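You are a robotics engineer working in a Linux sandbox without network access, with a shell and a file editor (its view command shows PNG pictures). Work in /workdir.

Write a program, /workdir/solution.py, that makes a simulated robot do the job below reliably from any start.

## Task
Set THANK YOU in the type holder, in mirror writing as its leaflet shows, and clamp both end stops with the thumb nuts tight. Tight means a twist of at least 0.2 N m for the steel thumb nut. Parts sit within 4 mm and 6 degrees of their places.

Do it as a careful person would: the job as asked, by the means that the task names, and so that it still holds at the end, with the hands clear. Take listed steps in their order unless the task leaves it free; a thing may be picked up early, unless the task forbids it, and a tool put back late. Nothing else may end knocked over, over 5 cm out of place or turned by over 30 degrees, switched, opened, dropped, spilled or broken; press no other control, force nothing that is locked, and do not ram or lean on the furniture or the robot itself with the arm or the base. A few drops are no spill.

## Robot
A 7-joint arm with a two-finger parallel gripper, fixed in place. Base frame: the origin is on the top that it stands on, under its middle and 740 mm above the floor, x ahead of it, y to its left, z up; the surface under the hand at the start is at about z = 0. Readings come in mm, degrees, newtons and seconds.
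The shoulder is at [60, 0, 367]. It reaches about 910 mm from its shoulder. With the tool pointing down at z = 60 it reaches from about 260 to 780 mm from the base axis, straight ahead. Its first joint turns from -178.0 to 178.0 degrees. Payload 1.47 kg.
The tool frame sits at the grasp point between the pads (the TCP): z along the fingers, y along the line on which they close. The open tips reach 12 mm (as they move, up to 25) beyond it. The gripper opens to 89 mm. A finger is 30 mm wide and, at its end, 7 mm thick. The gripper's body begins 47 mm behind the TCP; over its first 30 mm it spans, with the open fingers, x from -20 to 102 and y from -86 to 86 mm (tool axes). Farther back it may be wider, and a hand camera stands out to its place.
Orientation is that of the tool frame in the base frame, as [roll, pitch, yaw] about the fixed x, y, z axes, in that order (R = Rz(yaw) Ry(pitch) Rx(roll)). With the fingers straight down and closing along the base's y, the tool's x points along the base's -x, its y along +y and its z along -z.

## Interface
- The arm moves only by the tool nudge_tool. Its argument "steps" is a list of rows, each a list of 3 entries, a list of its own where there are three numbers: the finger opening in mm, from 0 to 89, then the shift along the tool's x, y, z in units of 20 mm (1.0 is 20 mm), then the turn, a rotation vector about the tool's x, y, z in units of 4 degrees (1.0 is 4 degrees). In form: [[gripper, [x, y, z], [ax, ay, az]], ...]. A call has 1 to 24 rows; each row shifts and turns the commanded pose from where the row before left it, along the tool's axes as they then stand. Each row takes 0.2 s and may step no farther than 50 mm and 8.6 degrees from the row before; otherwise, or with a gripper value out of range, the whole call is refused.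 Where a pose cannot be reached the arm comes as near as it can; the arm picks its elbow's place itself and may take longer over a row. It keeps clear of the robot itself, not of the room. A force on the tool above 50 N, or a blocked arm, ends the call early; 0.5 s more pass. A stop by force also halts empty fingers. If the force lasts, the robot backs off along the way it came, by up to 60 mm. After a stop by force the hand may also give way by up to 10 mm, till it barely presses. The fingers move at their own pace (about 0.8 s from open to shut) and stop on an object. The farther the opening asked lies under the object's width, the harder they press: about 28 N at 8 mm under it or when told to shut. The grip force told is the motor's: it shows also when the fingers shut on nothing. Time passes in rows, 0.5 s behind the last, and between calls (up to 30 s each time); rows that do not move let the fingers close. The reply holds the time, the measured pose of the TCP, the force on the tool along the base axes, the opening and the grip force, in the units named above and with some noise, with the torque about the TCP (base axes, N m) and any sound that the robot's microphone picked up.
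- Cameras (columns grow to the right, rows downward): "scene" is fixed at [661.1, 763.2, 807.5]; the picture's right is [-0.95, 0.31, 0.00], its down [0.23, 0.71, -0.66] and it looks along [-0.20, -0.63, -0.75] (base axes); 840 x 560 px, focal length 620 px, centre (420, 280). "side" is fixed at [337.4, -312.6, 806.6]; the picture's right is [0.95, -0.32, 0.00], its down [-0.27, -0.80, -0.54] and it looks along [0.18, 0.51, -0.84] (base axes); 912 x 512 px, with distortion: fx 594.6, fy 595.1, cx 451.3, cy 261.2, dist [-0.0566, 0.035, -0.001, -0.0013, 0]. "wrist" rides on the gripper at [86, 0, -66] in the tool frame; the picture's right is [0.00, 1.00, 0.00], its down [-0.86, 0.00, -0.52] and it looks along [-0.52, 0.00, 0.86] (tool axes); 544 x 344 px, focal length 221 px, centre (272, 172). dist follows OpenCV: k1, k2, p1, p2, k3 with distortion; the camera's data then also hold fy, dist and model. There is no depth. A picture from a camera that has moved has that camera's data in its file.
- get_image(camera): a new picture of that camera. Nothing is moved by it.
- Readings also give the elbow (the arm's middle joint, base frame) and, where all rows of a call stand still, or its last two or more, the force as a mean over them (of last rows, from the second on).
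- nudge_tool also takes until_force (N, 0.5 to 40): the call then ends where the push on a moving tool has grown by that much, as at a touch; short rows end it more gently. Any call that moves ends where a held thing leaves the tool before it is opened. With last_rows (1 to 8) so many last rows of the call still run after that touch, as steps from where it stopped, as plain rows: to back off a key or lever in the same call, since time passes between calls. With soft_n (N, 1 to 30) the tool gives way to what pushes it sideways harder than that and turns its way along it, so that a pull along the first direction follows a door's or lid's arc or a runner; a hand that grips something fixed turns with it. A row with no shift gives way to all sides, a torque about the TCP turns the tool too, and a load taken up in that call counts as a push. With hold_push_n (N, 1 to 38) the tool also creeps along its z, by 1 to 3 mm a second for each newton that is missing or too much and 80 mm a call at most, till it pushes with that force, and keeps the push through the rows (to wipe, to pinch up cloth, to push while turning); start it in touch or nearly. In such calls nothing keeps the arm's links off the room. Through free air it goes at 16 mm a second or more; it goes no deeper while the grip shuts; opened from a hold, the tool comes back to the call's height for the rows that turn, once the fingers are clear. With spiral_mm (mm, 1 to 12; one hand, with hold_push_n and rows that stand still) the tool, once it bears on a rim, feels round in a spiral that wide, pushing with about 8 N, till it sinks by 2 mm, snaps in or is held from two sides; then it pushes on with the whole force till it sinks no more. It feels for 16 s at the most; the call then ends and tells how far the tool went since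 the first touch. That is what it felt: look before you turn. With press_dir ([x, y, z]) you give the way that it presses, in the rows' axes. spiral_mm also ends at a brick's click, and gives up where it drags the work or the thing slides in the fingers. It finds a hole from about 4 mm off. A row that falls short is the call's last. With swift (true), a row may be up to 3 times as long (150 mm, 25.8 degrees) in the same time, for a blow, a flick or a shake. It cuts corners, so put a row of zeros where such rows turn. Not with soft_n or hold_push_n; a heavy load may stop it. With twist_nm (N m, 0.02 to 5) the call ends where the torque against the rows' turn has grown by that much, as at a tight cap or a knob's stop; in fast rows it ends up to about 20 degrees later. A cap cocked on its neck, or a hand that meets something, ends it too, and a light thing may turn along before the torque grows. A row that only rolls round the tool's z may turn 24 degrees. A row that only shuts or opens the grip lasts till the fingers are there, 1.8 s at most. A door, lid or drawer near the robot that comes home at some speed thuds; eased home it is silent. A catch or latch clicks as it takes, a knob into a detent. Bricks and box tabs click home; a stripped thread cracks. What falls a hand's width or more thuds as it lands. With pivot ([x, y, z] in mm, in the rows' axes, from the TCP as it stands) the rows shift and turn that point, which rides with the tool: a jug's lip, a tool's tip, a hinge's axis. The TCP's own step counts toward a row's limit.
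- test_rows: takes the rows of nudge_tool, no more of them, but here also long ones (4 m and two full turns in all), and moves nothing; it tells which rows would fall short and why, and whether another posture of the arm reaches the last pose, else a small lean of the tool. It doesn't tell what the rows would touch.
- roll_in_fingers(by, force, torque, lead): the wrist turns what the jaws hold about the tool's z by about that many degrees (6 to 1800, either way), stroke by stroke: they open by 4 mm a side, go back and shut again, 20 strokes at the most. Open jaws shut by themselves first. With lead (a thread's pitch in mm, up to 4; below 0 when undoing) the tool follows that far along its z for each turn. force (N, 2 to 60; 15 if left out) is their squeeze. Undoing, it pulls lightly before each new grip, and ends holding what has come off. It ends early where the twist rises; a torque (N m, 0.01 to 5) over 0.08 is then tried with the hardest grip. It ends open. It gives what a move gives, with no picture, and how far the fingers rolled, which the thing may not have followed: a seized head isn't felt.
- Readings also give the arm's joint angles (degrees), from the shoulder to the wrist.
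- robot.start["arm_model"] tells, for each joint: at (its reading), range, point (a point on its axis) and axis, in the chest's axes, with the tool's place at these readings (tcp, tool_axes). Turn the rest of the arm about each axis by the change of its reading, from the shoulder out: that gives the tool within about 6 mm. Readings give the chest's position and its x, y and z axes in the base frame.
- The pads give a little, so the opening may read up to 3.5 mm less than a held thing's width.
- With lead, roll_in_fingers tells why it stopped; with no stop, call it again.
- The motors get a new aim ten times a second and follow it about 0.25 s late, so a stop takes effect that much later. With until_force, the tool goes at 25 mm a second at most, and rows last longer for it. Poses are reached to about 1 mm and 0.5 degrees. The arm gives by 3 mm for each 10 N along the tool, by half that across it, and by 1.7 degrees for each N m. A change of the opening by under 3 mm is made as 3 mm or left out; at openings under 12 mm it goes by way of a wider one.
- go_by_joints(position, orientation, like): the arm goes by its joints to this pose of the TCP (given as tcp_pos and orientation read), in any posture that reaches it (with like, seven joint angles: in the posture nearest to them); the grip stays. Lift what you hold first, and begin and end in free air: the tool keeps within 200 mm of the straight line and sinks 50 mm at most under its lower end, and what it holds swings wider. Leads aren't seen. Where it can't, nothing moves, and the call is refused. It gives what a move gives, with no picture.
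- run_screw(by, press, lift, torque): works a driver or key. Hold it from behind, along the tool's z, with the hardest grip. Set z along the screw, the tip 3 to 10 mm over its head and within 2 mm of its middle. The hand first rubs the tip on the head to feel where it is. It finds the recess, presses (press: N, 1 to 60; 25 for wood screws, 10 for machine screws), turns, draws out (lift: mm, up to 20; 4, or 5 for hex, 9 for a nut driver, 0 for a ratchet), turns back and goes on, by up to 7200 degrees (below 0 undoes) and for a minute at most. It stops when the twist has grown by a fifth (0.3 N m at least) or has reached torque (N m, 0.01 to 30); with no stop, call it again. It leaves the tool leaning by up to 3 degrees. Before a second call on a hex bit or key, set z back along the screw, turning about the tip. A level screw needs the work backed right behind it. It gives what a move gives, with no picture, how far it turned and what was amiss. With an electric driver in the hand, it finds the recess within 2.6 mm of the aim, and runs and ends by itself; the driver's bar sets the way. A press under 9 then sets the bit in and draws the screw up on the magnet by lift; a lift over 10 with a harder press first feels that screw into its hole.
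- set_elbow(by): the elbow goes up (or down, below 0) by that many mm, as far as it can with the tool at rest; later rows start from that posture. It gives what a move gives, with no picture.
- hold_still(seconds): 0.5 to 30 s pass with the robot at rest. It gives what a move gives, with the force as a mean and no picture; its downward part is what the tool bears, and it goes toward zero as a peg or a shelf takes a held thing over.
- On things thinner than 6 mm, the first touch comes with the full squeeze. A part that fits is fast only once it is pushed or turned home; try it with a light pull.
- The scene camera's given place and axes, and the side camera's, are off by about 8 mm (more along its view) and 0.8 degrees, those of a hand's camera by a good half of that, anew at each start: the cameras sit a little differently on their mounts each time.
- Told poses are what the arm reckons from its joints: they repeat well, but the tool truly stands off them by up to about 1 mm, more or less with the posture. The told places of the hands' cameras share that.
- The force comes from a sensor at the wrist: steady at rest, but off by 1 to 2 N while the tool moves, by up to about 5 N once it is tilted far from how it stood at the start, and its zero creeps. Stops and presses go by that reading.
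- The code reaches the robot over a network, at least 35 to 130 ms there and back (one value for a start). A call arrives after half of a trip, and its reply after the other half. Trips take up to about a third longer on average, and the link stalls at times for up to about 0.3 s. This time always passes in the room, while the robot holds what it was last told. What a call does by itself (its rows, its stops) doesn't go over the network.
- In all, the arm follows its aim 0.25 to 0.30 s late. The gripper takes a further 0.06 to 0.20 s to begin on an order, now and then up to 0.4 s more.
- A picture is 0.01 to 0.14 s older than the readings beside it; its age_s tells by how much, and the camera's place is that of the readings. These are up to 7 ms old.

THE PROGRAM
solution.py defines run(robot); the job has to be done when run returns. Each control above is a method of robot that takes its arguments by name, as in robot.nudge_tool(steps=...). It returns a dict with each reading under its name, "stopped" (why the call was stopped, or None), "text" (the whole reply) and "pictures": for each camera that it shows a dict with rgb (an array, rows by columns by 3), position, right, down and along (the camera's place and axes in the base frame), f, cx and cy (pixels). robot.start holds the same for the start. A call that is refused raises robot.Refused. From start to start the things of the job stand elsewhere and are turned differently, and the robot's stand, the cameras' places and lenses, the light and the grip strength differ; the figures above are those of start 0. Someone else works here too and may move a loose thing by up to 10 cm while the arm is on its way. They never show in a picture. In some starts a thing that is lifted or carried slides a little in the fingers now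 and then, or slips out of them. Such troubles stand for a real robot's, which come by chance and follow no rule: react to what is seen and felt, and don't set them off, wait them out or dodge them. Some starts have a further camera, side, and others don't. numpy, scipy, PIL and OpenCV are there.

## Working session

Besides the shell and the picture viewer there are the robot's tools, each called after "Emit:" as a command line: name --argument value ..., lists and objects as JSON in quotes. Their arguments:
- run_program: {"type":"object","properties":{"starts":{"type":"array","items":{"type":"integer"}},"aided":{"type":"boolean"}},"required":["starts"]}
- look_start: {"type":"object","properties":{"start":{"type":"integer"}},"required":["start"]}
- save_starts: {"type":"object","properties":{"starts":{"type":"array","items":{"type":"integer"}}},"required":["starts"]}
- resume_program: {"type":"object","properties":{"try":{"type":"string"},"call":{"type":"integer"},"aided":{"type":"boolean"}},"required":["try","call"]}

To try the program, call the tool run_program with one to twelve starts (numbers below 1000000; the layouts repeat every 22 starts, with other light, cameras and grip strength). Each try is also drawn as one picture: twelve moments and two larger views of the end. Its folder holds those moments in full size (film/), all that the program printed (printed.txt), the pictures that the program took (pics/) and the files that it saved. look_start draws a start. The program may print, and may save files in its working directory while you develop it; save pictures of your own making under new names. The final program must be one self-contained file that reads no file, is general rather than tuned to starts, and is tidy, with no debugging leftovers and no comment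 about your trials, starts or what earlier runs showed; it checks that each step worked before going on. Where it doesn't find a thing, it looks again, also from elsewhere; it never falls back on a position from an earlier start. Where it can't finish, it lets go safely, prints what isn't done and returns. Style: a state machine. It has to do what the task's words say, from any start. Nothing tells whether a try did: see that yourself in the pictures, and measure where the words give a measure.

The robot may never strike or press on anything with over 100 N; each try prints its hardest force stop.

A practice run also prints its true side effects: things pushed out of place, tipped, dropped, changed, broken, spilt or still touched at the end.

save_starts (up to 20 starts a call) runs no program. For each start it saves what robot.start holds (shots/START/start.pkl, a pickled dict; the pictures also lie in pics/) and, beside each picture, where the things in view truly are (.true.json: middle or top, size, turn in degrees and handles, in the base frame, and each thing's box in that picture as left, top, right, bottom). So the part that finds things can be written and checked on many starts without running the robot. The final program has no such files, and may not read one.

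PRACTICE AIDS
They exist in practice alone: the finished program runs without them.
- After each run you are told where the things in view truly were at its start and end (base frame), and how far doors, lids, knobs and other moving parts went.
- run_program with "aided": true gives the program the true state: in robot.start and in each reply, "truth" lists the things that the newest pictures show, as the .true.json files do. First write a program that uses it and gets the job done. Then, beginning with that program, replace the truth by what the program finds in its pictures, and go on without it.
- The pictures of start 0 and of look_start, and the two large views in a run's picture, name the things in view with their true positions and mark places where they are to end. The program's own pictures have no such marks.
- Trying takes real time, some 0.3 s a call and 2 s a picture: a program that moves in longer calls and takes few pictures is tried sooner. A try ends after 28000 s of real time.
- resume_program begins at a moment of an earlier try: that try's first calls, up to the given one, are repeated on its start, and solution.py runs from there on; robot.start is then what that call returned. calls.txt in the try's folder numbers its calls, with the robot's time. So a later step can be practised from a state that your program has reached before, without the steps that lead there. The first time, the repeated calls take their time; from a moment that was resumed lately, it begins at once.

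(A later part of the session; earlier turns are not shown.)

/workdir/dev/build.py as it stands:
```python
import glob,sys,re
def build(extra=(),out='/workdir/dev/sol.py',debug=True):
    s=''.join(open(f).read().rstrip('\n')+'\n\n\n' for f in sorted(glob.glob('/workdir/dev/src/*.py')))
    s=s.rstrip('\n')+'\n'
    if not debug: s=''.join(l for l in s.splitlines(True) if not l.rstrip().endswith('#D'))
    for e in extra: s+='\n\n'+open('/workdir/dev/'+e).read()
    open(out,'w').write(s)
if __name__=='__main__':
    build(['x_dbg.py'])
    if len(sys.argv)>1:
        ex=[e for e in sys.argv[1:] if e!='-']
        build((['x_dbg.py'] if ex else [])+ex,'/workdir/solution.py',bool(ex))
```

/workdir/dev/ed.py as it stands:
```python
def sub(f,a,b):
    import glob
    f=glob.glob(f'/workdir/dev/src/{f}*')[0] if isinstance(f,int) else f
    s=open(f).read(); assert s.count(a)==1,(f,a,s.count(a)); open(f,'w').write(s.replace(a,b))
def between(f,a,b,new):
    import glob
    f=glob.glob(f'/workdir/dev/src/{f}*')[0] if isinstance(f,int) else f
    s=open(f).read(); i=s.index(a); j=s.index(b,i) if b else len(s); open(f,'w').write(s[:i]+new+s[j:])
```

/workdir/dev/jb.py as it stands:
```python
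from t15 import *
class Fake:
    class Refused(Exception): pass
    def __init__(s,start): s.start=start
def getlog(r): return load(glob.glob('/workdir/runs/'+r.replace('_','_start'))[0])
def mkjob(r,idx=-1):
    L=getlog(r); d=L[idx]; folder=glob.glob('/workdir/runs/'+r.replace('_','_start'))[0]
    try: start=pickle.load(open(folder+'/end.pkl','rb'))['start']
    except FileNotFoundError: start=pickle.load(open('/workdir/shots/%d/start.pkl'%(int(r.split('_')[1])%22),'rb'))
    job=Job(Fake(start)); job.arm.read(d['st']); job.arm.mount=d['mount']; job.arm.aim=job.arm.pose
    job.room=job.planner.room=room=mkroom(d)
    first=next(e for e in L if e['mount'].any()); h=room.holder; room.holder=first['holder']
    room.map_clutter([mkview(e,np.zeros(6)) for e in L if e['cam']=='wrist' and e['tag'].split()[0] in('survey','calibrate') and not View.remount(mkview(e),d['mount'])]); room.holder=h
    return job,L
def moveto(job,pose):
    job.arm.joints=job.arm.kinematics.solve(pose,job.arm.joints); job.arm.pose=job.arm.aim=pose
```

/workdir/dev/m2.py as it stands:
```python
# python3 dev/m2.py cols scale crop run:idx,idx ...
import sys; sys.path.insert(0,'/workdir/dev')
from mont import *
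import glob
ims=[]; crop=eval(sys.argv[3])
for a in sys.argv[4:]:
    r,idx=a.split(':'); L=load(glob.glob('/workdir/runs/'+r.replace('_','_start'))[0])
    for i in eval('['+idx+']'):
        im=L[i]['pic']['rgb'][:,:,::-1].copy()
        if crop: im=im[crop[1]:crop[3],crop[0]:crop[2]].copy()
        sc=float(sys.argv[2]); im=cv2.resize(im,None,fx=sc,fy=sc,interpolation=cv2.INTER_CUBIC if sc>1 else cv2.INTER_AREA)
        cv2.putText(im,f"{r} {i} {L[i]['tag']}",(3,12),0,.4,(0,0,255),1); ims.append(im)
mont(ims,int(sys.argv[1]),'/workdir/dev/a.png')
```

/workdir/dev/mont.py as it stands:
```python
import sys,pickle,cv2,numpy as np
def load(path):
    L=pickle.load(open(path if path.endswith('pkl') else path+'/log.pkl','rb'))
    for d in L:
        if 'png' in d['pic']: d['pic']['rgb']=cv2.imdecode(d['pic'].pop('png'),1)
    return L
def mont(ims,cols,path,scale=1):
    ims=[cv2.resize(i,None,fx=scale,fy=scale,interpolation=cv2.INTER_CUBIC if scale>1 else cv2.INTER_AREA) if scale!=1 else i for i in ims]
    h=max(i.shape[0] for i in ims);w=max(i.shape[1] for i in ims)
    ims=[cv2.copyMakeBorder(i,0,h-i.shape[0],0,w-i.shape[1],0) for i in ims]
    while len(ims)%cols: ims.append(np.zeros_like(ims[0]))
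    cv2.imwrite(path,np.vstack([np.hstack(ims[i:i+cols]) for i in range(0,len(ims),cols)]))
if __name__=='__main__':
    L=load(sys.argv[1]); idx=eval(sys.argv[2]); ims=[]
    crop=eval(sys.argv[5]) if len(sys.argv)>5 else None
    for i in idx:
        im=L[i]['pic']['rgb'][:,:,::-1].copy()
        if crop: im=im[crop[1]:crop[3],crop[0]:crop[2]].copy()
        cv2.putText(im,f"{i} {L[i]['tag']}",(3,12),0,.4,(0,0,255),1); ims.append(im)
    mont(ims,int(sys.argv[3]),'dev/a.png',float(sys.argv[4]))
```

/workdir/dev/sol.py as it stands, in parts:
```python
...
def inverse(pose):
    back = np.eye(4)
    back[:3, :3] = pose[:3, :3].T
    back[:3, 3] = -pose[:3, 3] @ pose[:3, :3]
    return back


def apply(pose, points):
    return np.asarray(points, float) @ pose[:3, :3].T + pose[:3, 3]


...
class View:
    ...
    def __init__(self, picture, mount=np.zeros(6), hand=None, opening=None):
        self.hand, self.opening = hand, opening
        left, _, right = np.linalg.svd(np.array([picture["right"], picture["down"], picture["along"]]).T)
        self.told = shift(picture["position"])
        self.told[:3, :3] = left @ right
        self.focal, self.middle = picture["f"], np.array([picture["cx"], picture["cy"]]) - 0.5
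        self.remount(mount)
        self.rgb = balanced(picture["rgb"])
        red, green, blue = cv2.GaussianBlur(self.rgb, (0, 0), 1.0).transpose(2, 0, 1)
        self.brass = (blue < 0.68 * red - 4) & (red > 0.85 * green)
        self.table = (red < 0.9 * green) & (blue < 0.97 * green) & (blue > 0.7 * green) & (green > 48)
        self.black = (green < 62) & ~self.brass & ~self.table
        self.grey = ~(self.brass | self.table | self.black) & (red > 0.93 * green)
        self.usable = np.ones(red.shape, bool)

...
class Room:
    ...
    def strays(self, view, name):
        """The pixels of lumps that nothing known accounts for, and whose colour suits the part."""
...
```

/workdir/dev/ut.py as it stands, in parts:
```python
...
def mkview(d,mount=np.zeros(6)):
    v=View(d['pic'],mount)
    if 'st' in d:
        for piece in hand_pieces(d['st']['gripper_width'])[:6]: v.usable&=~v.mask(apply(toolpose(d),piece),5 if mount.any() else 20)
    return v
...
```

```bash
cd /workdir; cat > dev/t33.py <<'E'
import sys; sys.path.insert(0,'/workdir/dev')
from jb import *
L=getlog(sys.argv[1]); names=sys.argv[4].split(',')
for i in range(int(sys.argv[2]),int(sys.argv[3])):
    d=L[i]; out=[]
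    for t in d['truth'] or []:
        n=t['name'] if 'name' in t else str(t)
        if any(n.endswith(k) for k in names):
            p=t.get('middle') or t.get('top'); 
            q=apply(inverse(d['holder']),p)
            out.append(f"{n[-6:]}{np.round(q,1).tolist()}")
    print(i,d['tag'],*out)
E
python3 - <<'E'
import sys; sys.path.insert(0,'/workdir/dev')
from jb import *
L=getlog('036_61'); print(L[45]['truth'][:3]); print([t['name'] for t in L[45]['truth']])
E
sed -n 135,195p runs/036_start61/dbg.txt | cut -c1-200
```

```text
[{'name': 'type holder', 'centre': [266.0, 376.0, 19.0], 'size': [265.0, 68.0, 37.0], 'yaw': 85.0, 'tilt': 0, 'foot_top_z': [0.0, 37.0]}, {'name': 'letter t type', 'centre': [273.0, 444.0, 32.0], 'size': [16.0, 21.0, 23.0], 'yaw': 85.0, 'tilt': 0, 'foot_top_z': [20.0, 43.0]}, {'name': 'letter h type', 'centre': [271.0, 428.0, 32.0], 'size': [16.0, 21.0, 23.0], 'yaw': 85.0, 'tilt': 0, 'foot_top_z': [20.0, 43.0]}]
['type holder', 'letter t type', 'letter h type', 'letter a type', 'letter n type', 'letter k type', 'brass space', 'letter y type', 'letter o type', 'letter u type', 'black end stop', 'black end stop', 'steel thumb nut', 'steel thumb nut', 'type leaflet', 'letter v type']
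set_down N <258.6 -2.0 75.6|-55.0>
  stopped nudge_tool stopped in row 20: the force on the tool changed by as much as [354.6, -2.0, 30.2] [0.3, -0.1, -0.2]
  put <350.1 0.1 11.5|-115.1> [0.00 0.00 1.00]
examine N <366.3 -7.5 79.0|-25.1>
  pic 34 call 118
  pic 35 call 120
  pic 36 call 122
  stray [350.89 0.91 12.00] 2.41
  stray [362.89 -37.49 50.00] 0.83
  stray [362.89 39.31 50.00] 0.74
! examined N <350.0 0.2 11.5|65.7> [0.00 0.00 1.00] 0.32 3
inspect N <346.3 11.1 90.3|-70.0>
  things nut[361, 546] stop[264, 578] E[220, 665] Y[135, 586] K[81, 417] nut[234, 143] space[282, 180] V[150, 139] O[240, 207] stop[314, 129] R[220, 79] U[253, 779] N[350, 0]
choose N <346.3 11.1 90.3|-70.0>
approach N <346.3 11.1 90.3|-70.0>
  pic 37 call 125
  measured 0.25 <-0.1 0.1 0.0|-0.2> True 37.00 0
take N <353.7 7.9 85.3|-114.2>
  pic 38 call 129
  gripped -0.10 0.36 [-0.41 -0.29 0.00]
  stopped nudge_tool stopped in row 4: the held thing left the tool; the commanded  [353.3, 7.7, 80.9] [0.0, 0.1, 0.1]
lost N <353.3 7.7 80.9|-114.6>
! 3 the N slipped out of the fingers
search N <352.8 7.9 111.0|-114.6>
  pic 39 call 134
  pic 40 call 136
  stray [424.28 2.88 12.00] 1.82
examine N <349.8 1.3 199.8|65.6>
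  pic 41 call 138
  pic 42 call 142
  pic 43 call 144
  stray [422.68 3.68 7.00] 2.40
  stray [444.28 -27.52 50.00] 0.87
  stray [439.48 37.28 50.00] 0.77
! examined N <423.3 1.8 10.5|-22.9> [-0.00 1.00 -0.00] 0.26 3
inspect N <417.4 13.3 90.4|-54.2>
  things nut[361, 546] stop[264, 578] E[220, 665] Y[135, 586] K[81, 417] nut[234, 143] space[282, 180] V[150, 139] O[240, 207] stop[314, 129] R[220, 79] U[253, 779] N[423, 2]
choose N <417.4 13.3 90.4|-54.2>
review N <417.4 13.3 90.4|-54.2>
  pic 44 call 148
  pic 45 call 150
  review 2 [True, True, True]
choose N <243.8 370.5 153.8|15.1>
approach N <243.8 370.5 153.8|15.1>
  pic 46 call 154
  measured 0.31 <-0.4 0.0 0.9|-0.0> False 32.00 55.00
take N <404.6 -42.8 72.3|-112.9>
! 3 the N lies awkwardly
set_down N <415.3 -16.1 76.6|-111.9>
  REFUSED go_by_joints it found no way there; nothing moved
  stopped nudge_tool stopped in row 20: the force on the tool changed by as much as [481.3, -167.2, 31.6] [-0.1, 0.3, 0.8]
  put <500.5 -174.8 12.3|68.1> [0.00 -0.00 1.00]
examine N <442.5 -151.0 59.8|-22.2>
  pic 47 call 170
  pic 48 call 172
  pic 49 call 174
  stray [501.31 -174.03 12.00] 2.49
  stray [479.71 -140.43 50.00] 0.88
  stray [530.11 -202.83 50.00] 0.78
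! examined N <500.9 -174.8 11.5|-111.4> [-0.00 0.00 1.00] 0.30 3
inspect N <492.0 -166.8 91.5|-42.2>
```

```bash
cd /workdir; sed -i "s/t.get('middle') or t.get('top')/t['centre']/" dev/t33.py; python3 dev/t33.py 036_61 44 64 "t type,h type,a type,n type,k type"; python3 dev/m2.py 2 1.4 None 036_61:51,52,58,59; sed -n 180,214p runs/036_start61/calls.txt | cut -c1-200
```

```text
44 review N t type[67.7, -0.5, 32.0] h type[51.6, 0.1, 32.0] a type[34.6, -0.3, 32.0] n type[-359.9, -187.5, 11.0] k type[25.5, 188.6, 12.0]
45 review N t type[67.7, -0.5, 32.0] h type[51.6, 0.1, 32.0] a type[34.6, -0.3, 32.0] n type[-359.9, -187.5, 11.0] k type[25.5, 188.6, 12.0]
46 approach N t type[67.7, -0.5, 32.0] h type[51.6, 0.1, 32.0] a type[34.6, -0.3, 32.0] n type[-359.9, -187.5, 11.0] k type[25.5, 188.6, 12.0]
47 examine N t type[67.7, -0.5, 32.0] h type[51.6, 0.1, 32.0] a type[34.6, -0.3, 32.0] n type[-529.7, -280.3, 12.0] k type[25.5, 188.6, 12.0]
48 examine N t type[67.7, -0.5, 32.0] h type[51.6, 0.1, 32.0] a type[34.6, -0.3, 32.0] n type[-529.7, -280.3, 12.0] k type[25.5, 188.6, 12.0]
49 examine N t type[67.7, -0.5, 32.0] h type[51.6, 0.1, 32.0] a type[34.6, -0.3, 32.0] n type[-529.7, -280.3, 12.0] k type[25.5, 188.6, 12.0]
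50 approach N t type[67.7, -0.5, 32.0] h type[51.6, 0.1, 32.0] a type[34.6, -0.3, 32.0] n type[-529.7, -280.3, 12.0] k type[25.5, 188.6, 12.0]
51 take N t type[67.7, -0.5, 32.0] h type[51.6, 0.1, 32.0] a type[34.6, -0.3, 32.0] n type[-529.7, -280.3, 12.0] k type[25.5, 188.6, 12.0]
52 carry N t type[67.7, -0.5, 32.0] h type[51.6, 0.1, 32.0] a type[34.6, -0.3, 32.0] n type[16.5, 0.1, 54.0] k type[25.5, 188.6, 12.0]
53 examine N t type[93.7, 0.7, 20.0] h type[58.6, 0.7, 32.0] a type[41.6, 0.3, 32.0] n type[39.5, 95.4, 12.0] k type[25.5, 188.6, 12.0]
54 examine N t type[93.7, 0.7, 20.0] h type[58.6, 0.7, 32.0] a type[41.6, 0.3, 32.0] n type[39.5, 95.4, 12.0] k type[25.5, 188.6, 12.0]
55 examine N t type[93.7, 0.7, 20.0] h type[58.6, 0.7, 32.0] a type[41.6, 0.3, 32.0] n type[39.5, 95.4, 12.0] k type[25.5, 188.6, 12.0]
56 approach N t type[93.7, 0.7, 20.0] h type[58.6, 0.7, 32.0] a type[41.6, 0.3, 32.0] n type[39.5, 95.4, 12.0] k type[25.5, 188.6, 12.0]
57 take N t type[93.7, 0.7, 20.0] h type[58.6, 0.7, 32.0] a type[41.6, 0.3, 32.0] n type[39.5, 94.4, 12.0] k type[25.5, 188.6, 12.0]
58 carry N t type[93.7, 0.7, 20.0] h type[58.6, 0.7, 32.0] a type[41.6, 0.3, 32.0] n type[17.6, -0.8, 62.0] k type[25.5, 188.6, 12.0]
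59 check N t type[93.7, 0.5, 20.0] h type[58.6, 0.5, 32.0] a type[41.6, 0.0, 32.0] n type[17.5, -0.0, 32.0] k type[25.5, 188.4, 12.0]
60 approach K t type[93.7, 0.5, 20.0] h type[58.6, 0.5, 32.0] a type[41.6, 0.0, 32.0] n type[17.5, -0.0, 32.0] k type[25.5, 188.4, 12.0]
61 take K t type[93.7, 0.5, 20.0] h type[58.6, 0.5, 32.0] a type[41.6, 0.0, 32.0] n type[17.5, -0.0, 32.0] k type[25.5, 188.4, 12.0]
62 carry K t type[93.7, 0.5, 20.0] h type[58.6, 0.5, 32.0] a type[41.6, 0.0, 32.0] n type[17.5, -0.0, 32.0] k type[0.5, -0.5, 62.0]
63 check K t type[93.7, 0.5, 20.0] h type[58.6, 0.6, 32.0] a type[41.6, 0.1, 32.0] n type[17.5, 0.1, 32.0] k type[0.4, 0.7, 32.0]
180 259.0 s get_image
181 260.5 s nudge_tool
182 262.1 s go_by_joints
183 265.1 s go_by_joints
184 266.7 s go_by_joints
185 266.8 s get_image
186 267.9 s go_by_joints
187 271.8 s nudge_tool
188 272.8 s nudge_tool
189 274.0 s nudge_tool
190 275.4 s go_by_joints
191 275.4 s get_image
192 277.8 s go_by_joints
193 277.9 s get_image
194 278.9 s go_by_joints
195 279.0 s get_image
196 283.4 s nudge_tool
197 285.1 s go_by_joints
198 285.2 s get_image
199 286.2 s nudge_tool
200 288.5 s nudge_tool
201 289.9 s nudge_tool
202 289.9 s get_image
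203 291.4 s nudge_tool
204 292.5 s go_by_joints
205 292.5 s get_image
206 293.4 s nudge_tool
207 294.6 s nudge_tool
208 298.0 s nudge_tool
209 299.6 s nudge_tool
210 300.9 s nudge_tool
211 302.1 s nudge_tool
212 302.1 s get_image
213 303.2 s nudge_tool
214 305.7 s go_by_joints
```

View /workdir/dev/a.png

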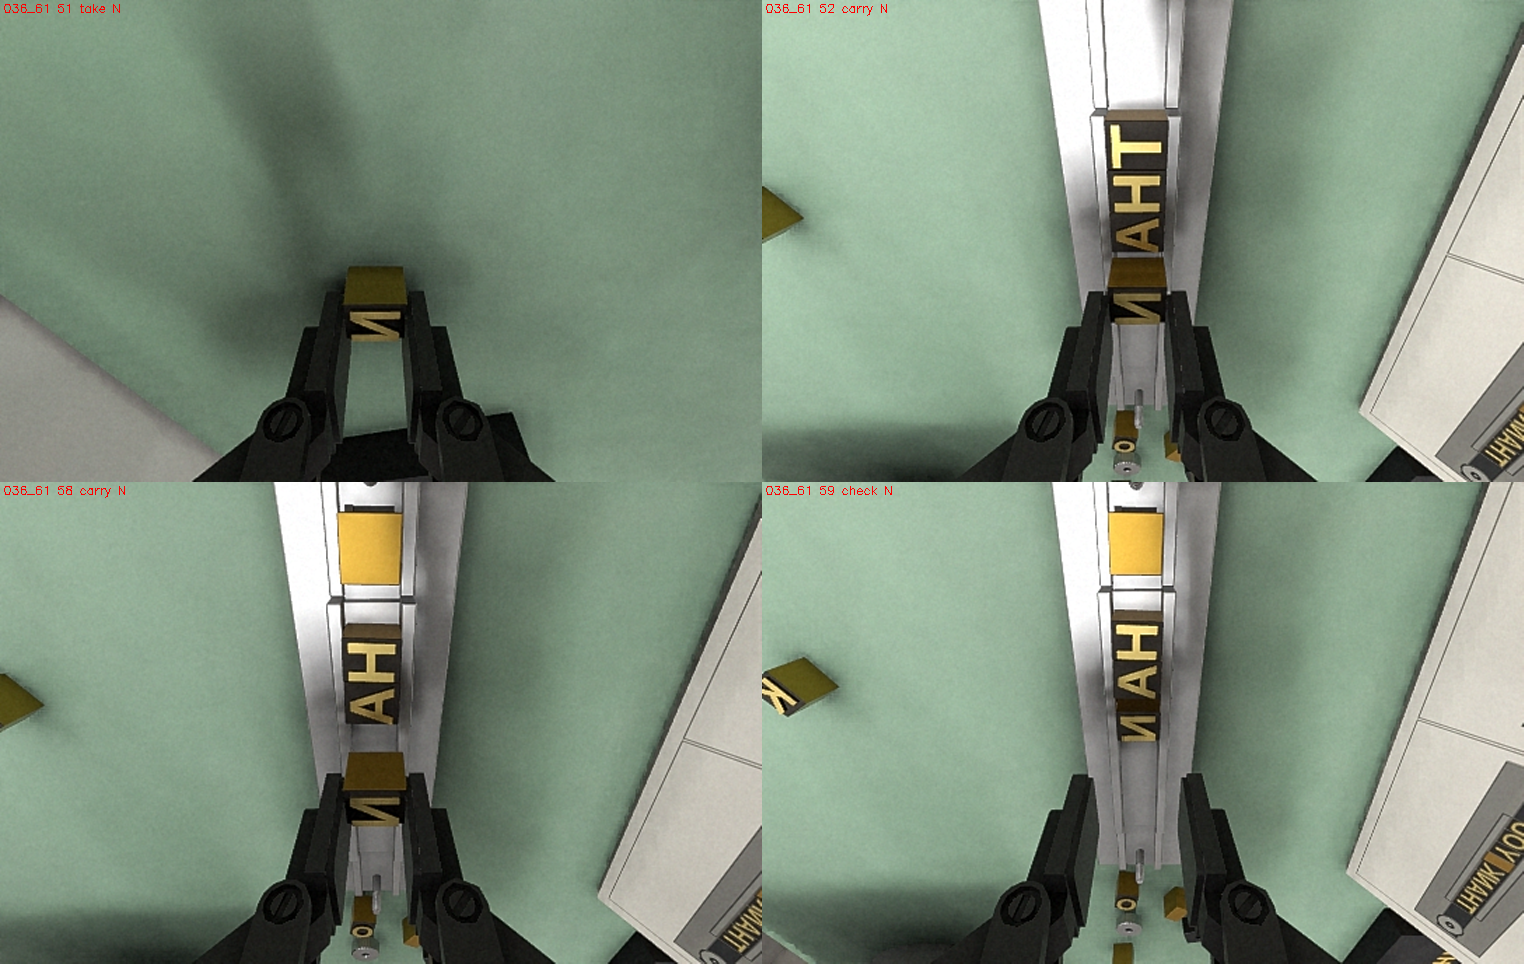

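```bash
cd /workdir; grep -n "review" runs/036_start61/dbg.txt | head; awk 'NR>=318' runs/036_start61/dbg.txt | grep -v "pic \|stray\|stopped\|^choose\|^inspect\|^take\|^approach\|^set_down\|^examine" | cut -c1-200 | head -120
```

```text
173:review N <417.4 13.3 90.4|-54.2>
176:  review 2 [True, True, True]
343:review U <259.9 301.3 106.4|85.2>
352:  review 8 [False, False, False, True, True, True, True, True, True]
655:review T <161.6 362.7 119.0|26.9>
! examined U <174.4 600.7 11.5|13.9> [-0.00 0.00 1.00] 0.28 3
  things nut[361, 546] stop[264, 578] E[220, 665] nut[234, 143] V[150, 139] stop[314, 129] R[220, 79] U[174, 601]
  measured 0.26 <0.1 0.2 0.0|0.3> True 37.00 0
  gripped -0.10 0.27 [-0.46 0.22 -0.00]
carry U <166.1 598.9 79.9|13.9>
  slide 0 0.91
  holder <0.0 0.2 0.0|-0.0>
insert_type U <260.1 301.4 85.2|85.1>
  down [-3.30 -0.25 -0.11] [-0.10 0.00 0.20]
  slid [-0.36 -0.18 -0.07] [-0.10 -0.30 0.00]
check U <259.9 301.3 106.4|85.2>
review U <259.9 301.3 106.4|85.2>
  review 8 [False, False, False, True, True, True, True, True, True]
! 0 the T has left its place
  measured 0.39 <-0.4 0.0 0.0|-0.1> False 37.00 0.00
! 0 the U lies awkwardly
  put <350.3 225.9 11.5|84.8> [0.00 0.00 1.00]
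! examined U <350.4 226.0 11.5|84.9> [-0.00 -0.00 1.00] 0.27 3
  things nut[361, 546] stop[264, 578] E[220, 665] nut[234, 143] V[150, 139] stop[314, 129] R[220, 79] H[271, 433] A[270, 415] N[268, 393] K[266, 376] space[265, 360] Y[263, 344] O[262, 327] U[350, 226
  measured 0.34 <0.4 -0.2 0.0|-0.4> False 37.00 0.00
! 0 the O lies awkwardly
  put <175.7 449.9 14.0|114.7> [0.00 -0.00 1.00]
! examined O <175.9 449.1 11.5|-65.4> [-0.00 0.00 1.00] 0.29 3
  things nut[361, 546] stop[264, 578] E[220, 665] nut[234, 143] V[150, 139] stop[314, 129] R[220, 79] H[271, 433] A[270, 415] N[268, 393] K[266, 376] space[265, 360] Y[263, 344] U[350, 226] O[176, 449
  measured 0.34 <0.7 -0.0 0.0|-0.1> False 37.00 0.00
lost Y <262.7 335.7 99.8|-94.9>
! 0 the Y slipped out of the fingers
search Y <262.6 335.3 130.5|-94.9>
! examined Y <274.5 469.2 18.9|26.0> [-1.00 -0.02 0.01] 0.44 3
  things nut[361, 546] stop[264, 578] E[220, 665] nut[234, 143] V[150, 139] stop[314, 129] R[220, 79] H[271, 433] A[270, 415] N[268, 393] K[266, 376] space[265, 360] U[350, 226] O[176, 449] Y[275, 469
! 0 the K cannot be reached
search K <268.5 458.0 103.3|65.0>
! examined K <263.1 342.9 30.8|-100.3> [-0.09 -0.01 1.00] 0.79 3
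! examined K <263.7 340.1 31.5|67.0> [0.21 -0.03 0.98] 0.81 3
! 0 the K was not found
  things nut[361, 546] stop[264, 578] E[220, 665] nut[234, 143] V[150, 139] stop[314, 129] R[220, 79] H[271, 433] A[270, 415] N[268, 393] space[265, 360] U[350, 226] O[176, 449] Y[275, 469]
  measured 0.73 <1.1 -0.1 0.0|0.4> False 37.00 0.00
! 0 the N lies awkwardly
  put <149.9 374.8 11.7|115.6> [-0.00 -0.00 1.00]
! examined N <153.1 370.4 10.5|-154.0> [0.00 -1.00 0.00] 0.84 3
! examined N <149.9 374.5 11.5|-63.9> [0.00 0.00 1.00] 0.59 3
  things nut[361, 546] stop[264, 578] E[220, 665] nut[234, 143] V[150, 139] stop[314, 129] R[220, 79] H[271, 433] A[270, 415] space[265, 360] U[350, 226] O[176, 449] Y[275, 469] N[150, 374]
  measured 0.51 <2.3 -0.1 0.0|-1.7> False 37.00 0.00
! 0 the A lies awkwardly
  put <175.1 525.9 11.7|113.0> [-0.00 -0.00 1.00]
! examined A <174.7 524.2 11.5|113.7> [-0.00 0.00 1.00] 0.28 3
  things nut[361, 546] stop[264, 578] E[220, 665] nut[234, 143] V[150, 139] stop[314, 129] R[220, 79] H[271, 433] space[265, 360] U[350, 226] O[176, 449] Y[275, 469] N[150, 374] A[175, 524]
  measured 0.43 <0.3 0.2 0.0|0.4> False 30.00 0.00
! 0 the fingers met something beside the space
search space <263.7 359.5 105.6|175.7>
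! examined space <264.8 348.4 26.9|85.0> [-0.85 -0.01 0.53] 0.78 3
! examined space <264.7 355.5 32.4|47.0> [1.00 -0.06 0.04] 0.76 3
! examined space <157.4 358.7 10.5|116.9> [0.00 1.00 0.00] 0.80 3
! examined space <159.9 358.3 9.5|-64.8> [0.00 -0.00 1.00] 0.84 3
! 0 the space was not found
  things nut[361, 546] stop[264, 578] E[220, 665] nut[234, 143] V[150, 139] stop[314, 129] R[220, 79] H[271, 433] U[350, 226] O[176, 449] Y[275, 469] N[150, 374] A[175, 524]
  measured 0.37 <2.7 -0.1 0.0|-1.2> False 32.00 0.00
! 0 the H lies awkwardly
  put <100.8 450.7 11.6|83.9> [0.00 -0.00 1.00]
! examined H <101.0 450.4 11.5|84.1> [0.00 0.00 1.00] 0.27 3
  things nut[361, 546] stop[264, 578] E[220, 665] nut[234, 143] V[150, 139] stop[314, 129] R[220, 79] U[350, 226] O[176, 449] Y[275, 469] N[150, 374] A[175, 524] H[101, 450]
  measured 0.59 <-0.0 0.1 -0.3|0.0> False 37.00 -0.59
! 0 the Y lies awkwardly
  put <175.2 600.5 7.3|-137.8> [-1.00 0.00 -0.00]
! examined Y <175.2 600.1 8.5|-94.3> [-1.00 -0.00 -0.00] 0.36 3
  things nut[361, 546] stop[264, 578] E[220, 665] nut[234, 143] V[150, 139] stop[314, 129] R[220, 79] U[350, 226] O[176, 449] N[150, 374] A[175, 524] H[101, 450] Y[175, 600]
search T <184.6 607.1 86.0|-144.3>
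! examined T <264.8 359.8 26.4|85.3> [-0.14 0.01 -0.99] 0.74 3
  things nut[361, 546] stop[264, 578] E[220, 665] nut[234, 143] V[150, 139] stop[314, 129] R[220, 79] U[350, 226] O[176, 449] N[150, 374] A[175, 524] H[101, 450] Y[175, 600] T[265, 360]
  measured 0.52 <-0.1 -0.4 0.0|-1.0> False 32.00 -54.39
! 0 the fingers met something beside the T
search T <302.3 365.5 95.3|170.8>
! examined T <264.5 355.5 30.7|170.6> [-1.00 -0.01 -0.00] 0.85 3
! examined T <264.5 354.8 31.1|91.5> [1.00 -0.01 0.09] 0.77 3
! 0 the T was not found
  things nut[361, 546] stop[264, 578] E[220, 665] nut[234, 143] V[150, 139] stop[314, 129] R[220, 79] U[350, 226] O[176, 449] N[150, 374] A[175, 524] H[101, 450] Y[175, 600]
search T <274.4 347.1 111.4|161.0>
! examined T <264.5 357.1 30.4|-51.6> [1.00 -0.01 0.01] 0.76 3
! examined T <264.5 357.2 30.3|108.8> [-1.00 0.01 0.03] 0.67 3
  things nut[361, 546] stop[264, 578] E[220, 665] nut[234, 143] V[150, 139] stop[314, 129] R[220, 79] U[350, 226] O[176, 449] N[150, 374] A[175, 524] H[101, 450] Y[175, 600] T[264, 357]
  measured 0.85 <0.0 -0.3 0.8|0.0> False 37.00 1.65
! 0 the T is no longer where it was seen
search T <265.9 356.8 106.4|-94.4>
! examined T <273.4 343.8 21.8|-37.6> [-0.95 0.28 0.15] 0.79 3
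! examined T <264.9 361.1 27.0|84.4> [0.04 -0.00 -1.00] 0.70 3
  things nut[361, 546] stop[264, 578] E[220, 665] nut[234, 143] V[150, 139] stop[314, 129] R[220, 79] U[350, 226] O[176, 449] N[150, 374] A[175, 524] H[101, 450] Y[175, 600] T[265, 361]
  measured 0.58 <0.5 0.0 0.0|-1.2> False 32.00 -55.13
! 0 the fingers met something beside the T
search T <301.9 354.8 96.0|177.2>
! examined T <264.2 354.8 31.0|84.7> [1.00 0.00 0.07] 0.78 3
! examined T <267.0 351.1 29.5|-165.1> [-0.37 -0.33 0.87] 0.85 3
! examined T <157.5 358.4 11.5|-63.8> [-0.00 -0.00 1.00] 0.74 3
  things nut[361, 546] stop[264, 578] E[220, 665] nut[234, 143] V[150, 139] stop[314, 129] R[220, 79] U[350, 226] O[176, 449] N[150, 374] A[175, 524] H[101, 450] Y[175, 600] T[157, 358]
review T <161.6 362.7 119.0|26.9>
  measured 0.84 <0.8 -0.3 0.0|3.0> False 37.00 -0.00
! 0 the T is no longer where it was seen
search T <162.0 349.7 78.9|-63.7>
! examined T <264.7 356.6 30.5|103.3> [-1.00 0.00 0.01] 0.75 3
  things nut[361, 546] stop[264, 578] E[220, 665] nut[234, 143] V[150, 139] stop[314, 129] R[220, 79] U[350, 226] O[176, 449] N[150, 374] A[175, 524] H[101, 450] Y[175, 600] T[265, 357]
  measured 0.67 <0.0 0.1 0.6|0.0> False 37.00 -0.37
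! 0 the T lies awkwardly
  put <75.6 375.3 10.5|156.6> [-1.00 0.00 0.00]
! examined T <73.5 372.7 8.0|-91.8> [1.00 0.00 0.00] 0.73 3
  things nut[361, 546] stop[264, 578] E[220, 665] nut[234, 143] V[150, 139] stop[314, 129] R[220, 79] U[350, 226] O[176, 449] N[150, 374] A[175, 524] H[101, 450] Y[175, 600] T[73, 373]
  measured 0.57 <0.0 -1.8 -0.7|0.0> False 37.00 -55.00
! 0 the T lies awkwardly
  put <75.3 350.8 13.5|85.8> [0.34 0.00 0.94]
! examined T <73.6 349.2 22.4|122.6> [1.00 -0.03 -0.02] 0.45 3
! examined T <75.2 349.1 22.4|-58.5> [-1.00 -0.03 0.03] 0.51 3
! 0 the T was not found
  things nut[361, 546] stop[264, 578] E[220, 665] nut[234, 143] V[150, 139] stop[314, 129] R[220, 79] U[350, 226] O[176, 449] N[150, 374] A[175, 524] H[101, 450] Y[175, 600]
search T <65.2 345.3 92.5|30.9>
! examined T <75.0 349.0 22.4|-68.9> [-1.00 -0.03 0.02] 0.45 3
! examined T <74.5 350.0 22.2|25.0> [-1.00 -0.02 0.01] 0.51 3
! examined T <158.1 358.4 11.5|110.9> [-0.00 -0.00 1.00] 0.77 3
! examined T <160.7 358.6 11.5|84.2> [0.00 0.00 1.00] 0.76 3
! examined T <74.8 349.6 22.2|-5.2> [-1.00 -0.05 -0.00] 0.40 3
! examined T <104.6 383.1 51.2|151.6> [0.25 -0.94 0.24] 0.78 3
! 0 the T was not found
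! GIVE UP the T was not found
```

```bash
cd /workdir; grep -n "" runs/036_start61/dbg.txt | sed -n 352,440p | grep "pic\|lost\|take\|stopped" | head -50 | cut -c1-170; python3 dev/t33.py 036_61 92 108 "t type,h type,a type,n type,k type,space,y type,o type" | sed 's/ type//g'
```

```text
356:  pic 92 call 335
358:take U <259.9 300.6 105.3|-94.7>
361:  stopped nudge_tool stopped in row 20: the force on the tool changed by as much as [349.5, 216.9, 35.4] [0.0, 0.1, 0.2]
364:  pic 93 call 345
365:  pic 94 call 347
366:  pic 95 call 349
375:  pic 96 call 352
377:take O <262.2 318.3 105.6|-94.8>
380:  stopped nudge_tool stopped in row 19: the force on the tool changed by as much as [179.5, 441.7, 37.4] [0.1, 0.3, -0.1]
383:  pic 97 call 362
384:  pic 98 call 364
385:  pic 99 call 366
394:  pic 100 call 369
396:take Y <262.5 335.3 105.2|-95.0>
397:  stopped nudge_tool stopped in row 4: the held thing left the tool; the commanded  [262.7, 335.7, 99.8] [-0.1, 0.1, -0.4]
398:lost Y <262.7 335.7 99.8|-94.9>
401:  pic 101 call 377
402:  pic 102 call 379
406:  pic 103 call 381
407:  pic 104 call 383
408:  pic 105 call 385
417:  pic 106 call 387
418:  pic 107 call 389
421:  pic 108 call 391
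422:  pic 109 call 393
423:  pic 110 call 395
433:  pic 111 call 397
435:take N <267.1 389.0 105.3|-95.1>
438:  stopped nudge_tool stopped in row 19: the force on the tool changed by as much as [151.6, 371.2, 35.5] [0.2, 0.4, -0.4]
92 approach U t[93.7, 0.2, 20.0] h[58.6, 0.2, 32.0] a[41.6, -0.2, 32.0] n[17.5, -0.3, 32.0] k[0.4, 0.3, 32.0]  space[-15.7, -0.1, 30.0] y[-31.7, -0.5, 32.0] o[-49.8, -0.0, 32.0]
93 examine U t[93.7, 0.2, 20.0] h[58.6, 0.2, 32.0] a[41.6, -0.2, 32.0] n[17.5, -0.3, 32.0] k[0.4, 0.3, 32.0]  space[-15.7, -0.1, 30.0] y[-31.7, -0.5, 32.0] o[-49.8, -0.0, 32.0]
94 examine U t[93.7, 0.2, 20.0] h[58.6, 0.2, 32.0] a[41.6, -0.2, 32.0] n[17.5, -0.3, 32.0] k[0.4, 0.3, 32.0]  space[-15.7, -0.1, 30.0] y[-31.7, -0.5, 32.0] o[-49.8, -0.0, 32.0]
95 examine U t[93.7, 0.2, 20.0] h[58.6, 0.2, 32.0] a[41.6, -0.2, 32.0] n[17.5, -0.3, 32.0] k[0.4, 0.3, 32.0]  space[-15.7, -0.1, 30.0] y[-31.7, -0.5, 32.0] o[-49.8, -0.0, 32.0]
96 approach O t[93.7, 0.2, 20.0] h[58.6, 0.2, 32.0] a[41.6, -0.2, 32.0] n[17.5, -0.3, 32.0] k[0.4, 0.3, 32.0]  space[-15.7, -0.1, 30.0] y[-31.7, -0.5, 32.0] o[-49.8, -0.0, 32.0]
97 examine O t[93.7, 0.2, 20.0] h[58.6, 0.2, 32.0] a[41.6, -0.2, 32.0] n[17.5, -0.3, 32.0] k[0.4, 0.3, 32.0]  space[-15.7, -0.1, 30.0] y[-31.7, -0.5, 32.0] o[64.4, 96.1, 12.0]
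98 examine O t[93.7, 0.2, 20.0] h[58.6, 0.2, 32.0] a[41.6, -0.2, 32.0] n[17.5, -0.3, 32.0] k[0.4, 0.3, 32.0]  space[-15.7, -0.1, 30.0] y[-31.7, -0.5, 32.0] o[64.4, 96.1, 12.0]
99 examine O t[93.7, 0.2, 20.0] h[58.6, 0.2, 32.0] a[41.6, -0.2, 32.0] n[17.5, -0.3, 32.0] k[0.4, 0.3, 32.0]  space[-15.7, -0.1, 30.0] y[-31.7, -0.5, 32.0] o[64.4, 96.1, 12.0]
100 approach Y t[93.7, 0.2, 20.0] h[58.6, 0.2, 32.0] a[41.6, -0.2, 32.0] n[17.5, -0.3, 32.0] k[0.4, 0.3, 32.0]  space[-15.7, -0.1, 30.0] y[-31.7, -0.5, 32.0] o[64.4, 96.1, 12.0]
101 search Y t[93.7, 0.2, 20.0] h[58.6, 0.2, 32.0] a[41.6, -0.2, 32.0] n[17.5, -0.3, 32.0] k[0.4, 0.3, 32.0]  space[-14.7, -0.0, 30.0] y[-34.8, 0.3, 32.0] o[64.4, 96.1, 12.0]
102 search Y t[93.7, 0.2, 20.0] h[58.6, 0.2, 32.0] a[41.6, -0.2, 32.0] n[17.5, -0.3, 32.0] k[0.4, 0.3, 32.0]  space[-14.7, -0.0, 30.0] y[-34.8, 0.3, 32.0] o[64.4, 96.1, 12.0]
103 examine Y t[93.7, 0.2, 20.0] h[58.6, 0.2, 32.0] a[41.6, -0.2, 32.0] n[17.5, -0.3, 32.0] k[0.4, 0.3, 32.0]  space[-14.7, -0.0, 30.0] y[-34.8, 0.3, 32.0] o[64.4, 96.1, 12.0]
104 examine Y t[93.7, 0.2, 20.0] h[58.6, 0.2, 32.0] a[41.6, -0.2, 32.0] n[17.5, -0.3, 32.0] k[0.4, 0.3, 32.0]  space[-14.7, -0.0, 30.0] y[-34.8, 0.3, 32.0] o[64.4, 96.1, 12.0]
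105 examine Y t[93.7, 0.2, 20.0] h[58.6, 0.2, 32.0] a[41.6, -0.2, 32.0] n[17.5, -0.3, 32.0] k[0.4, 0.3, 32.0]  space[-14.7, -0.0, 30.0] y[-34.8, 0.3, 32.0] o[64.4, 96.1, 12.0]
106 search K t[93.7, 0.2, 20.0] h[58.6, 0.2, 32.0] a[41.6, -0.2, 32.0] n[17.5, -0.3, 32.0] k[0.4, 0.3, 32.0]  space[-14.7, -0.0, 30.0] y[-34.8, 0.3, 32.0] o[64.4, 96.1, 12.0]
107 search K t[93.7, 0.2, 20.0] h[58.6, 0.2, 32.0] a[41.6, -0.2, 32.0] n[17.5, -0.3, 32.0] k[0.4, 0.3, 32.0]  space[-14.7, -0.0, 30.0] y[-34.8, 0.3, 32.0] o[64.4, 96.1, 12.0]
```

```bash
cd /workdir; grep -n "" runs/036_start62/dbg.txt | awk -F: '$1>190' | grep "!\|things\|^[0-9]*:take\|^[0-9]*:search\|stopped go" | cut -c1-190 | sed -n 1,70p; python3 - <<'E'
import sys; sys.path.insert(0,'/workdir/dev')
from jb import *
L=getlog('036_62'); seen={}
for d in L:
    for t in d['truth'] or []: seen.setdefault(t['name'],t)
for n,t in seen.items():
    if 'type' not in n: print(n,t['centre'],t['size'])
E
```

```text
193:! examined O <251.9 -27.2 11.5|-78.8> [-0.00 -0.00 1.00] 0.24 3
195:  things stop[307, 352] E[220, 566] U[327, 607] nut[382, 276] nut[262, 83] R[220, -20] O[252, -27]
205:take O <270.2 -24.2 78.8|11.2>
206:! 7 the O lies awkwardly
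217:! examined O <375.0 -25.0 11.5|131.6> [-0.00 -0.00 1.00] 0.22 3
219:  things stop[307, 352] E[220, 566] U[327, 607] nut[382, 276] nut[262, 83] R[220, -20] O[375, -25]
224:take O <379.6 -30.2 85.7|-48.3>
241:take U <333.2 613.1 86.0|40.1>
263:take stop <299.3 348.2 81.5|-153.3>
276:search stop <69.7 409.6 93.3|130.5>
289:! examined stop None 0 inf 0
294:! examined stop <-140.5 515.8 42.5|-90.4> [-0.02 -0.77 0.64] 0.40 3
299:! examined stop <-146.9 559.2 40.1|90.1> [-0.01 0.86 0.50] 0.43 3
301:! 10 the stop was not found
303:  things E[220, 566] nut[382, 276] nut[262, 83] R[220, -20]
305:search stop <-83.6 568.3 48.2|-177.2>
318:! examined stop <626.8 697.5 48.0|-74.7> [-0.40 -0.84 0.38] 0.48 1
320:  things E[220, 566] nut[382, 276] nut[262, 83] R[220, -20] stop[627, 698]
323:! 10 the stop cannot be reached
324:search stop <548.0 671.0 54.4|17.4>
334:! examined stop <631.2 -101.9 24.8|88.8> [-0.07 -0.41 0.91] 0.57 1
336:  things E[220, 566] nut[382, 276] nut[262, 83] R[220, -20] stop[631, -102]
339:! 10 the stop cannot be reached
340:search stop <575.4 -159.9 96.1|42.8>
355:! examined stop <-150.0 518.5 31.9|-90.4> [-0.02 -0.78 0.63] 0.54 3
359:! examined stop <650.8 -69.1 33.9|92.3> [0.22 0.07 0.97] 0.62 2
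361:  things E[220, 566] nut[382, 276] nut[262, 83] R[220, -20] stop[651, -69]
364:! 10 the stop cannot be reached
365:search stop <551.1 -99.5 147.0|17.0>
373:! examined stop <543.3 94.8 64.1|178.9> [-0.08 -0.74 0.67] 0.41 2
377:! examined stop <592.5 125.7 13.9|-3.8> [0.26 0.20 0.94] 0.37 2
379:! 10 the stop was not found
381:  things E[220, 566] nut[382, 276] nut[262, 83] R[220, -20]
383:search stop <538.8 46.9 88.7|47.1>
399:! examined stop <131.0 173.2 18.2|89.7> [-0.02 0.59 0.81] 0.55 2
402:! examined stop <-151.1 -441.7 37.7|-85.0> [0.38 -0.81 0.45] 0.26 1
410:! examined stop <-100.1 -392.1 55.5|-91.2> [-0.02 0.43 0.90] 0.37 3
412:! 10 the stop was not found
414:  things E[220, 566] nut[382, 276] nut[262, 83] R[220, -20]
416:search stop <-73.3 -368.1 117.0|-141.7>
430:! examined stop <642.2 -59.5 20.5|-88.5> [-0.10 -0.63 0.77] 0.55 2
432:  things E[220, 566] nut[382, 276] nut[262, 83] R[220, -20] stop[642, -59]
435:! 10 the stop cannot be reached
436:search stop <574.2 -128.2 147.2|43.0>
445:! examined stop <539.6 110.2 23.6|-179.6> [0.01 0.82 0.57] 0.55 3
448:! examined stop <582.9 113.5 55.7|-3.5> [0.26 -0.03 0.97] 0.24 1
450:! 10 the stop was not found
452:  things E[220, 566] nut[382, 276] nut[262, 83] R[220, -20]
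454:search stop <559.5 38.4 89.2|72.6>
469:! examined stop <123.7 176.0 3.0|93.8> [-0.07 0.53 0.84] 0.52 1
474:! examined stop <-130.9 -413.7 32.7|12.7> [0.57 -0.17 0.80] 0.67 3
479:! examined stop <159.8 131.8 15.1|99.2> [0.70 -0.07 0.71] 0.64 3
481:! 10 the stop was not found
483:  things E[220, 566] nut[382, 276] nut[262, 83] R[220, -20]
485:search stop <218.9 111.4 92.0|157.8>
500:! examined stop <-142.7 515.2 40.6|90.2> [-0.01 0.54 0.84] 0.45 3
504:! examined stop <646.9 -64.8 38.2|-88.8> [-0.09 -1.00 0.02] 0.52 2
506:  things E[220, 566] nut[382, 276] nut[262, 83] R[220, -20] stop[647, -65]
509:! 10 the stop cannot be reached
510:search stop <551.3 -43.9 147.3|-12.7>
524:! examined stop <599.3 -395.7 122.9|-90.6> [0.20 0.26 0.95] 0.48 2
527:! examined stop <647.8 710.6 15.8|-88.9> [0.00 -0.95 0.31] 0.40 1
529:  things E[220, 566] nut[382, 276] nut[262, 83] R[220, -20] stop[648, 711]
532:! 10 the stop cannot be reached
533:search stop <547.3 660.6 64.9|26.9>
544:! examined stop <631.2 -87.2 26.0|-91.6> [0.04 0.47 0.88] 0.57 3
546:  things E[220, 566] nut[382, 276] nut[262, 83] R[220, -20] stop[631, -87]
549:! 10 the stop cannot be reached
550:search stop <593.1 -96.7 171.0|-167.2>
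565:! examined stop <-155.8 528.1 26.6|-89.9> [-0.02 -0.96 0.27] 0.46 3
brass space [336.0, 81.0, 10.0] [14.0, 21.0, 19.0]
black end stop [306.0, 353.0, 8.0] [52.0, 21.0, 15.0]
steel thumb nut [382.0, 276.0, 7.0] [26.0, 26.0, 13.0]
stamped proof lid [540.0, -70.0, 13.0] [200.0, 130.0, 25.0]
pick-off comb [351.0, -355.0, 23.0] [222.0, 31.0, 22.0]
rubber feed roller [221.0, -355.0, 28.0] [32.0, 32.0, 224.0]
roller rest [240.0, -355.0, 9.0] [150.0, 240.0, 18.0]
brass glue roller [151.0, -363.0, 38.0] [52.0, 52.0, 240.0]
steel metering roller [281.0, -355.0, 27.0] [30.0, 30.0, 224.0]
```

```bash
cd /workdir; cat dev/t32.py dev/t31.py dev/t15.py dev/ut.py | head -120; ls shots | head -40 | tr '\n' ' '
```

```text
from jb import *
L=getlog('036_62'); m=L[-1]['mount']; ims=[]
for i in (3,4,5,15):
    v=mkview(L[i],m); x,y=v.project((155,109,8)).astype(int)
    im=v.rgb.clip(0,255).astype(np.uint8)[:,:,::-1]; o=im.copy(); o[v.table]=(0,160,0); o[v.black]=(0,0,0); o[v.grey]=(200,200,200); o[v.brass]=(0,200,255)
    c=lambda a: cv2.resize(cv2.copyMakeBorder(a,60,60,60,60,0)[y:y+120,x:x+120],None,fx=3,fy=3,interpolation=0)
    ims+=[c(cv2.convertScaleAbs(im,alpha=2)),c(o)]
    print(i,[v.sample(cv2.blur(v.rgb[...,k],(3,3)),np.array([(155,109,15),(125,100,0),(130,130,0),(125,60,0),(110,100,0)])).round() for k in range(3)])
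mont(ims,4,'/workdir/dev/a.png')
from jb import *
r=sys.argv[1]; pt=np.array(eval(sys.argv[2]),float); L=getlog(r); ims=[]; m=L[-1]['mount']
for i,d in enumerate(L[:int(sys.argv[3])]):
    v=mkview(d,m) if d['cam']=='wrist' else View(d['pic'])
    if v.sample(v.usable,pt) and (pt-v.place)@v.pose[:3,2]>0:
        x,y=v.project(pt).astype(int); im=cv2.copyMakeBorder(d['pic']['rgb'][:,:,::-1],50,50,50,50,0)[y:y+100,x:x+100]
        im=cv2.resize(im,None,fx=2,fy=2,interpolation=cv2.INTER_CUBIC); cv2.circle(im,(100,100),2,(0,0,255),-1); cv2.putText(im,f"{i} {d['tag']}",(3,12),0,.4,(0,0,255),1); ims.append(im)
mont(ims[:24],8,'/workdir/dev/a.png')
# offline test of locate on logged examine triples
from ut import *
def cases(r):
    L=load(glob.glob('/workdir/runs/'+r.replace('_','_start'))[0]); i=0
    while i<len(L):
        if L[i]['tag'].startswith('examine'):
            j=i
            while j<len(L) and j<i+3 and L[j]['tag']==L[i]['tag']: j+=1
            yield i,L[i:j]; i=j
        else: i+=1
def mkroom(d):
    room=Room(); room.holder=d['holder']; room.leaflet=d['leaflet']; room.built=list(jobs())[:d['built']]; room.things=[Thing(*t) for t in d['things']]; return room
if __name__=='__main__':
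  import sol
  for r in sys.argv[1:]:
    for i,ds in cases(r):
        name=ds[0]['tag'].split()[1]; room=mkroom(ds[0]); views=[mkview(d,d['mount']) for d in ds]
        rays=[(v.place,apply(toolpose(d),apply(turn(Y,-18),Z))-toolpose(d)[:3,3]) for v,d in zip(views,ds)]; A=sum(np.eye(3)-np.outer(r,r) for p,r in rays); b=sum((np.eye(3)-np.outer(r,r))@p for p,r in rays); g=apply(toolpose(ds[0]),Arm.CAMERA+140*apply(turn(Y,-18),Z)); aim=np.linalg.solve(A+1e-3*np.eye(3),b+1e-3*g)
        ts=[t for d in ds for t in d['truth'] if short(t['name'])==name]
        t=min(ts,key=lambda t:norm(np.array(t['centre'])-aim)) if ts else None
        t0=time.time(); spot=(room.find_strays(views,name,aim,40)+[aim])[0]; t1=time.time()
        score,pose=room.examine(views,name,spot)
        tilt=np.degrees(np.arccos(np.clip(pose[2,2],-1,1)))
        err=pose[:3,3]-t['centre'] if t else np.zeros(3)
        bad=t is None or norm(err)>2.5 or abs(tilt-t['tilt'])>8 and (len(name)==1 or abs(180-tilt-t['tilt'])>8)
        print(r,i,name,'score %.2f'%score,'spot',(spot-t['centre']).round() if t else None,'err',err.round(1),'tilt %.0f'%tilt,t and t['tilt'],'yaw %.0f'%yaw_of(pose),t and t['yaw'],'t %.1f %.1f'%(t1-t0,time.time()-t1),'BAD'*bool(bad),flush=True)
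import sys,pickle,time,glob; sys.path.insert(0,'/workdir/dev')
from sol import *
from mont import mont,load
np.set_printoptions(precision=2,suppress=True,linewidth=200)
def short(n):
    return n[7].upper() if n.startswith('letter') else 'stop' if 'stop' in n else 'nut' if 'nut' in n else 'space' if 'space' in n else 'holder' if 'holder' in n else None
def toolpose(d):
    p=shift(d['st']['tcp_pos']); p[:3,:3]=Rotation.from_euler('xyz',d['st']['orientation'],degrees=True).as_matrix(); return p
def mkview(d,mount=np.zeros(6)):
    v=View(d['pic'],mount)
    if 'st' in d:
        for piece in hand_pieces(d['st']['gripper_width'])[:6]: v.usable&=~v.mask(apply(toolpose(d),piece),5 if mount.any() else 20)
    return v
def xyy(p): return np.r_[p[:2,3],yaw_of(p)]
0 1 10 1000 1001 11 12 13 14 15 16 17 18 19 2 20 2013 21 22 3 3001 4 4005 43 5 5002 6 6003 7 7007 8 9 
```

```bash
cd /workdir/dev; python3 - <<'E'
from ed import *
sub(40,"""        self.table = (red < 0.9 * green) & (blue < 0.97 * green) & (blue > 0.7 * green) & (green > 48)
""","""        darkest = np.clip(0.7 * cv2.medianBlur(green.clip(0, 255).astype(np.uint8), 61), 26, 48)
        self.table = (red < 0.9 * green) & (blue < 0.97 * green) & (blue > 0.7 * green) & (green > darkest)
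""")
E
python3 build.py; python3 t32.py; cp a.png b.png; cat > t34.py <<'E'
from jb import *
job,L=mkjob('036_62',63); room=job.room; ims=[]
idx=[i for i,d in enumerate(L) if d['tag'].startswith('search stop')][:12]
for i in idx:
    v=mkview(L[i],L[i]['mount']); s=room.strays(v,'stop'); im=v.rgb.clip(0,255).astype(np.uint8)[:,:,::-1].copy()
    cs,_=cv2.findContours(s.astype(np.uint8),0,1); cv2.drawContours(im,cs,-1,(0,0,255),2); cv2.putText(im,str(i),(3,14),0,.5,(0,0,255),1); ims.append(im)
mont(ims,3,'/workdir/dev/a.png')
E
python3 t34.py
```

```text
3 [array([36., 30., 47., 32., 36.], dtype=float32), array([38., 37., 58., 40., 44.], dtype=float32), array([41., 30., 48., 32., 36.], dtype=float32)]
4 [array([36.,  9., 45., 32., 35.], dtype=float32), array([38., 11., 55., 39., 44.], dtype=float32), array([41., 10., 46., 31., 35.], dtype=float32)]
5 [array([28.,  7., 45., 30., 35.], dtype=float32), array([29.,  8., 55., 37., 43.], dtype=float32), array([32.,  7., 45., 29., 34.], dtype=float32)]
15 [array([36.,  7., 46., 30., 38.], dtype=float32), array([37.,  7., 57., 38., 46.], dtype=float32), array([40.,  7., 47., 29., 37.], dtype=float32)]
```

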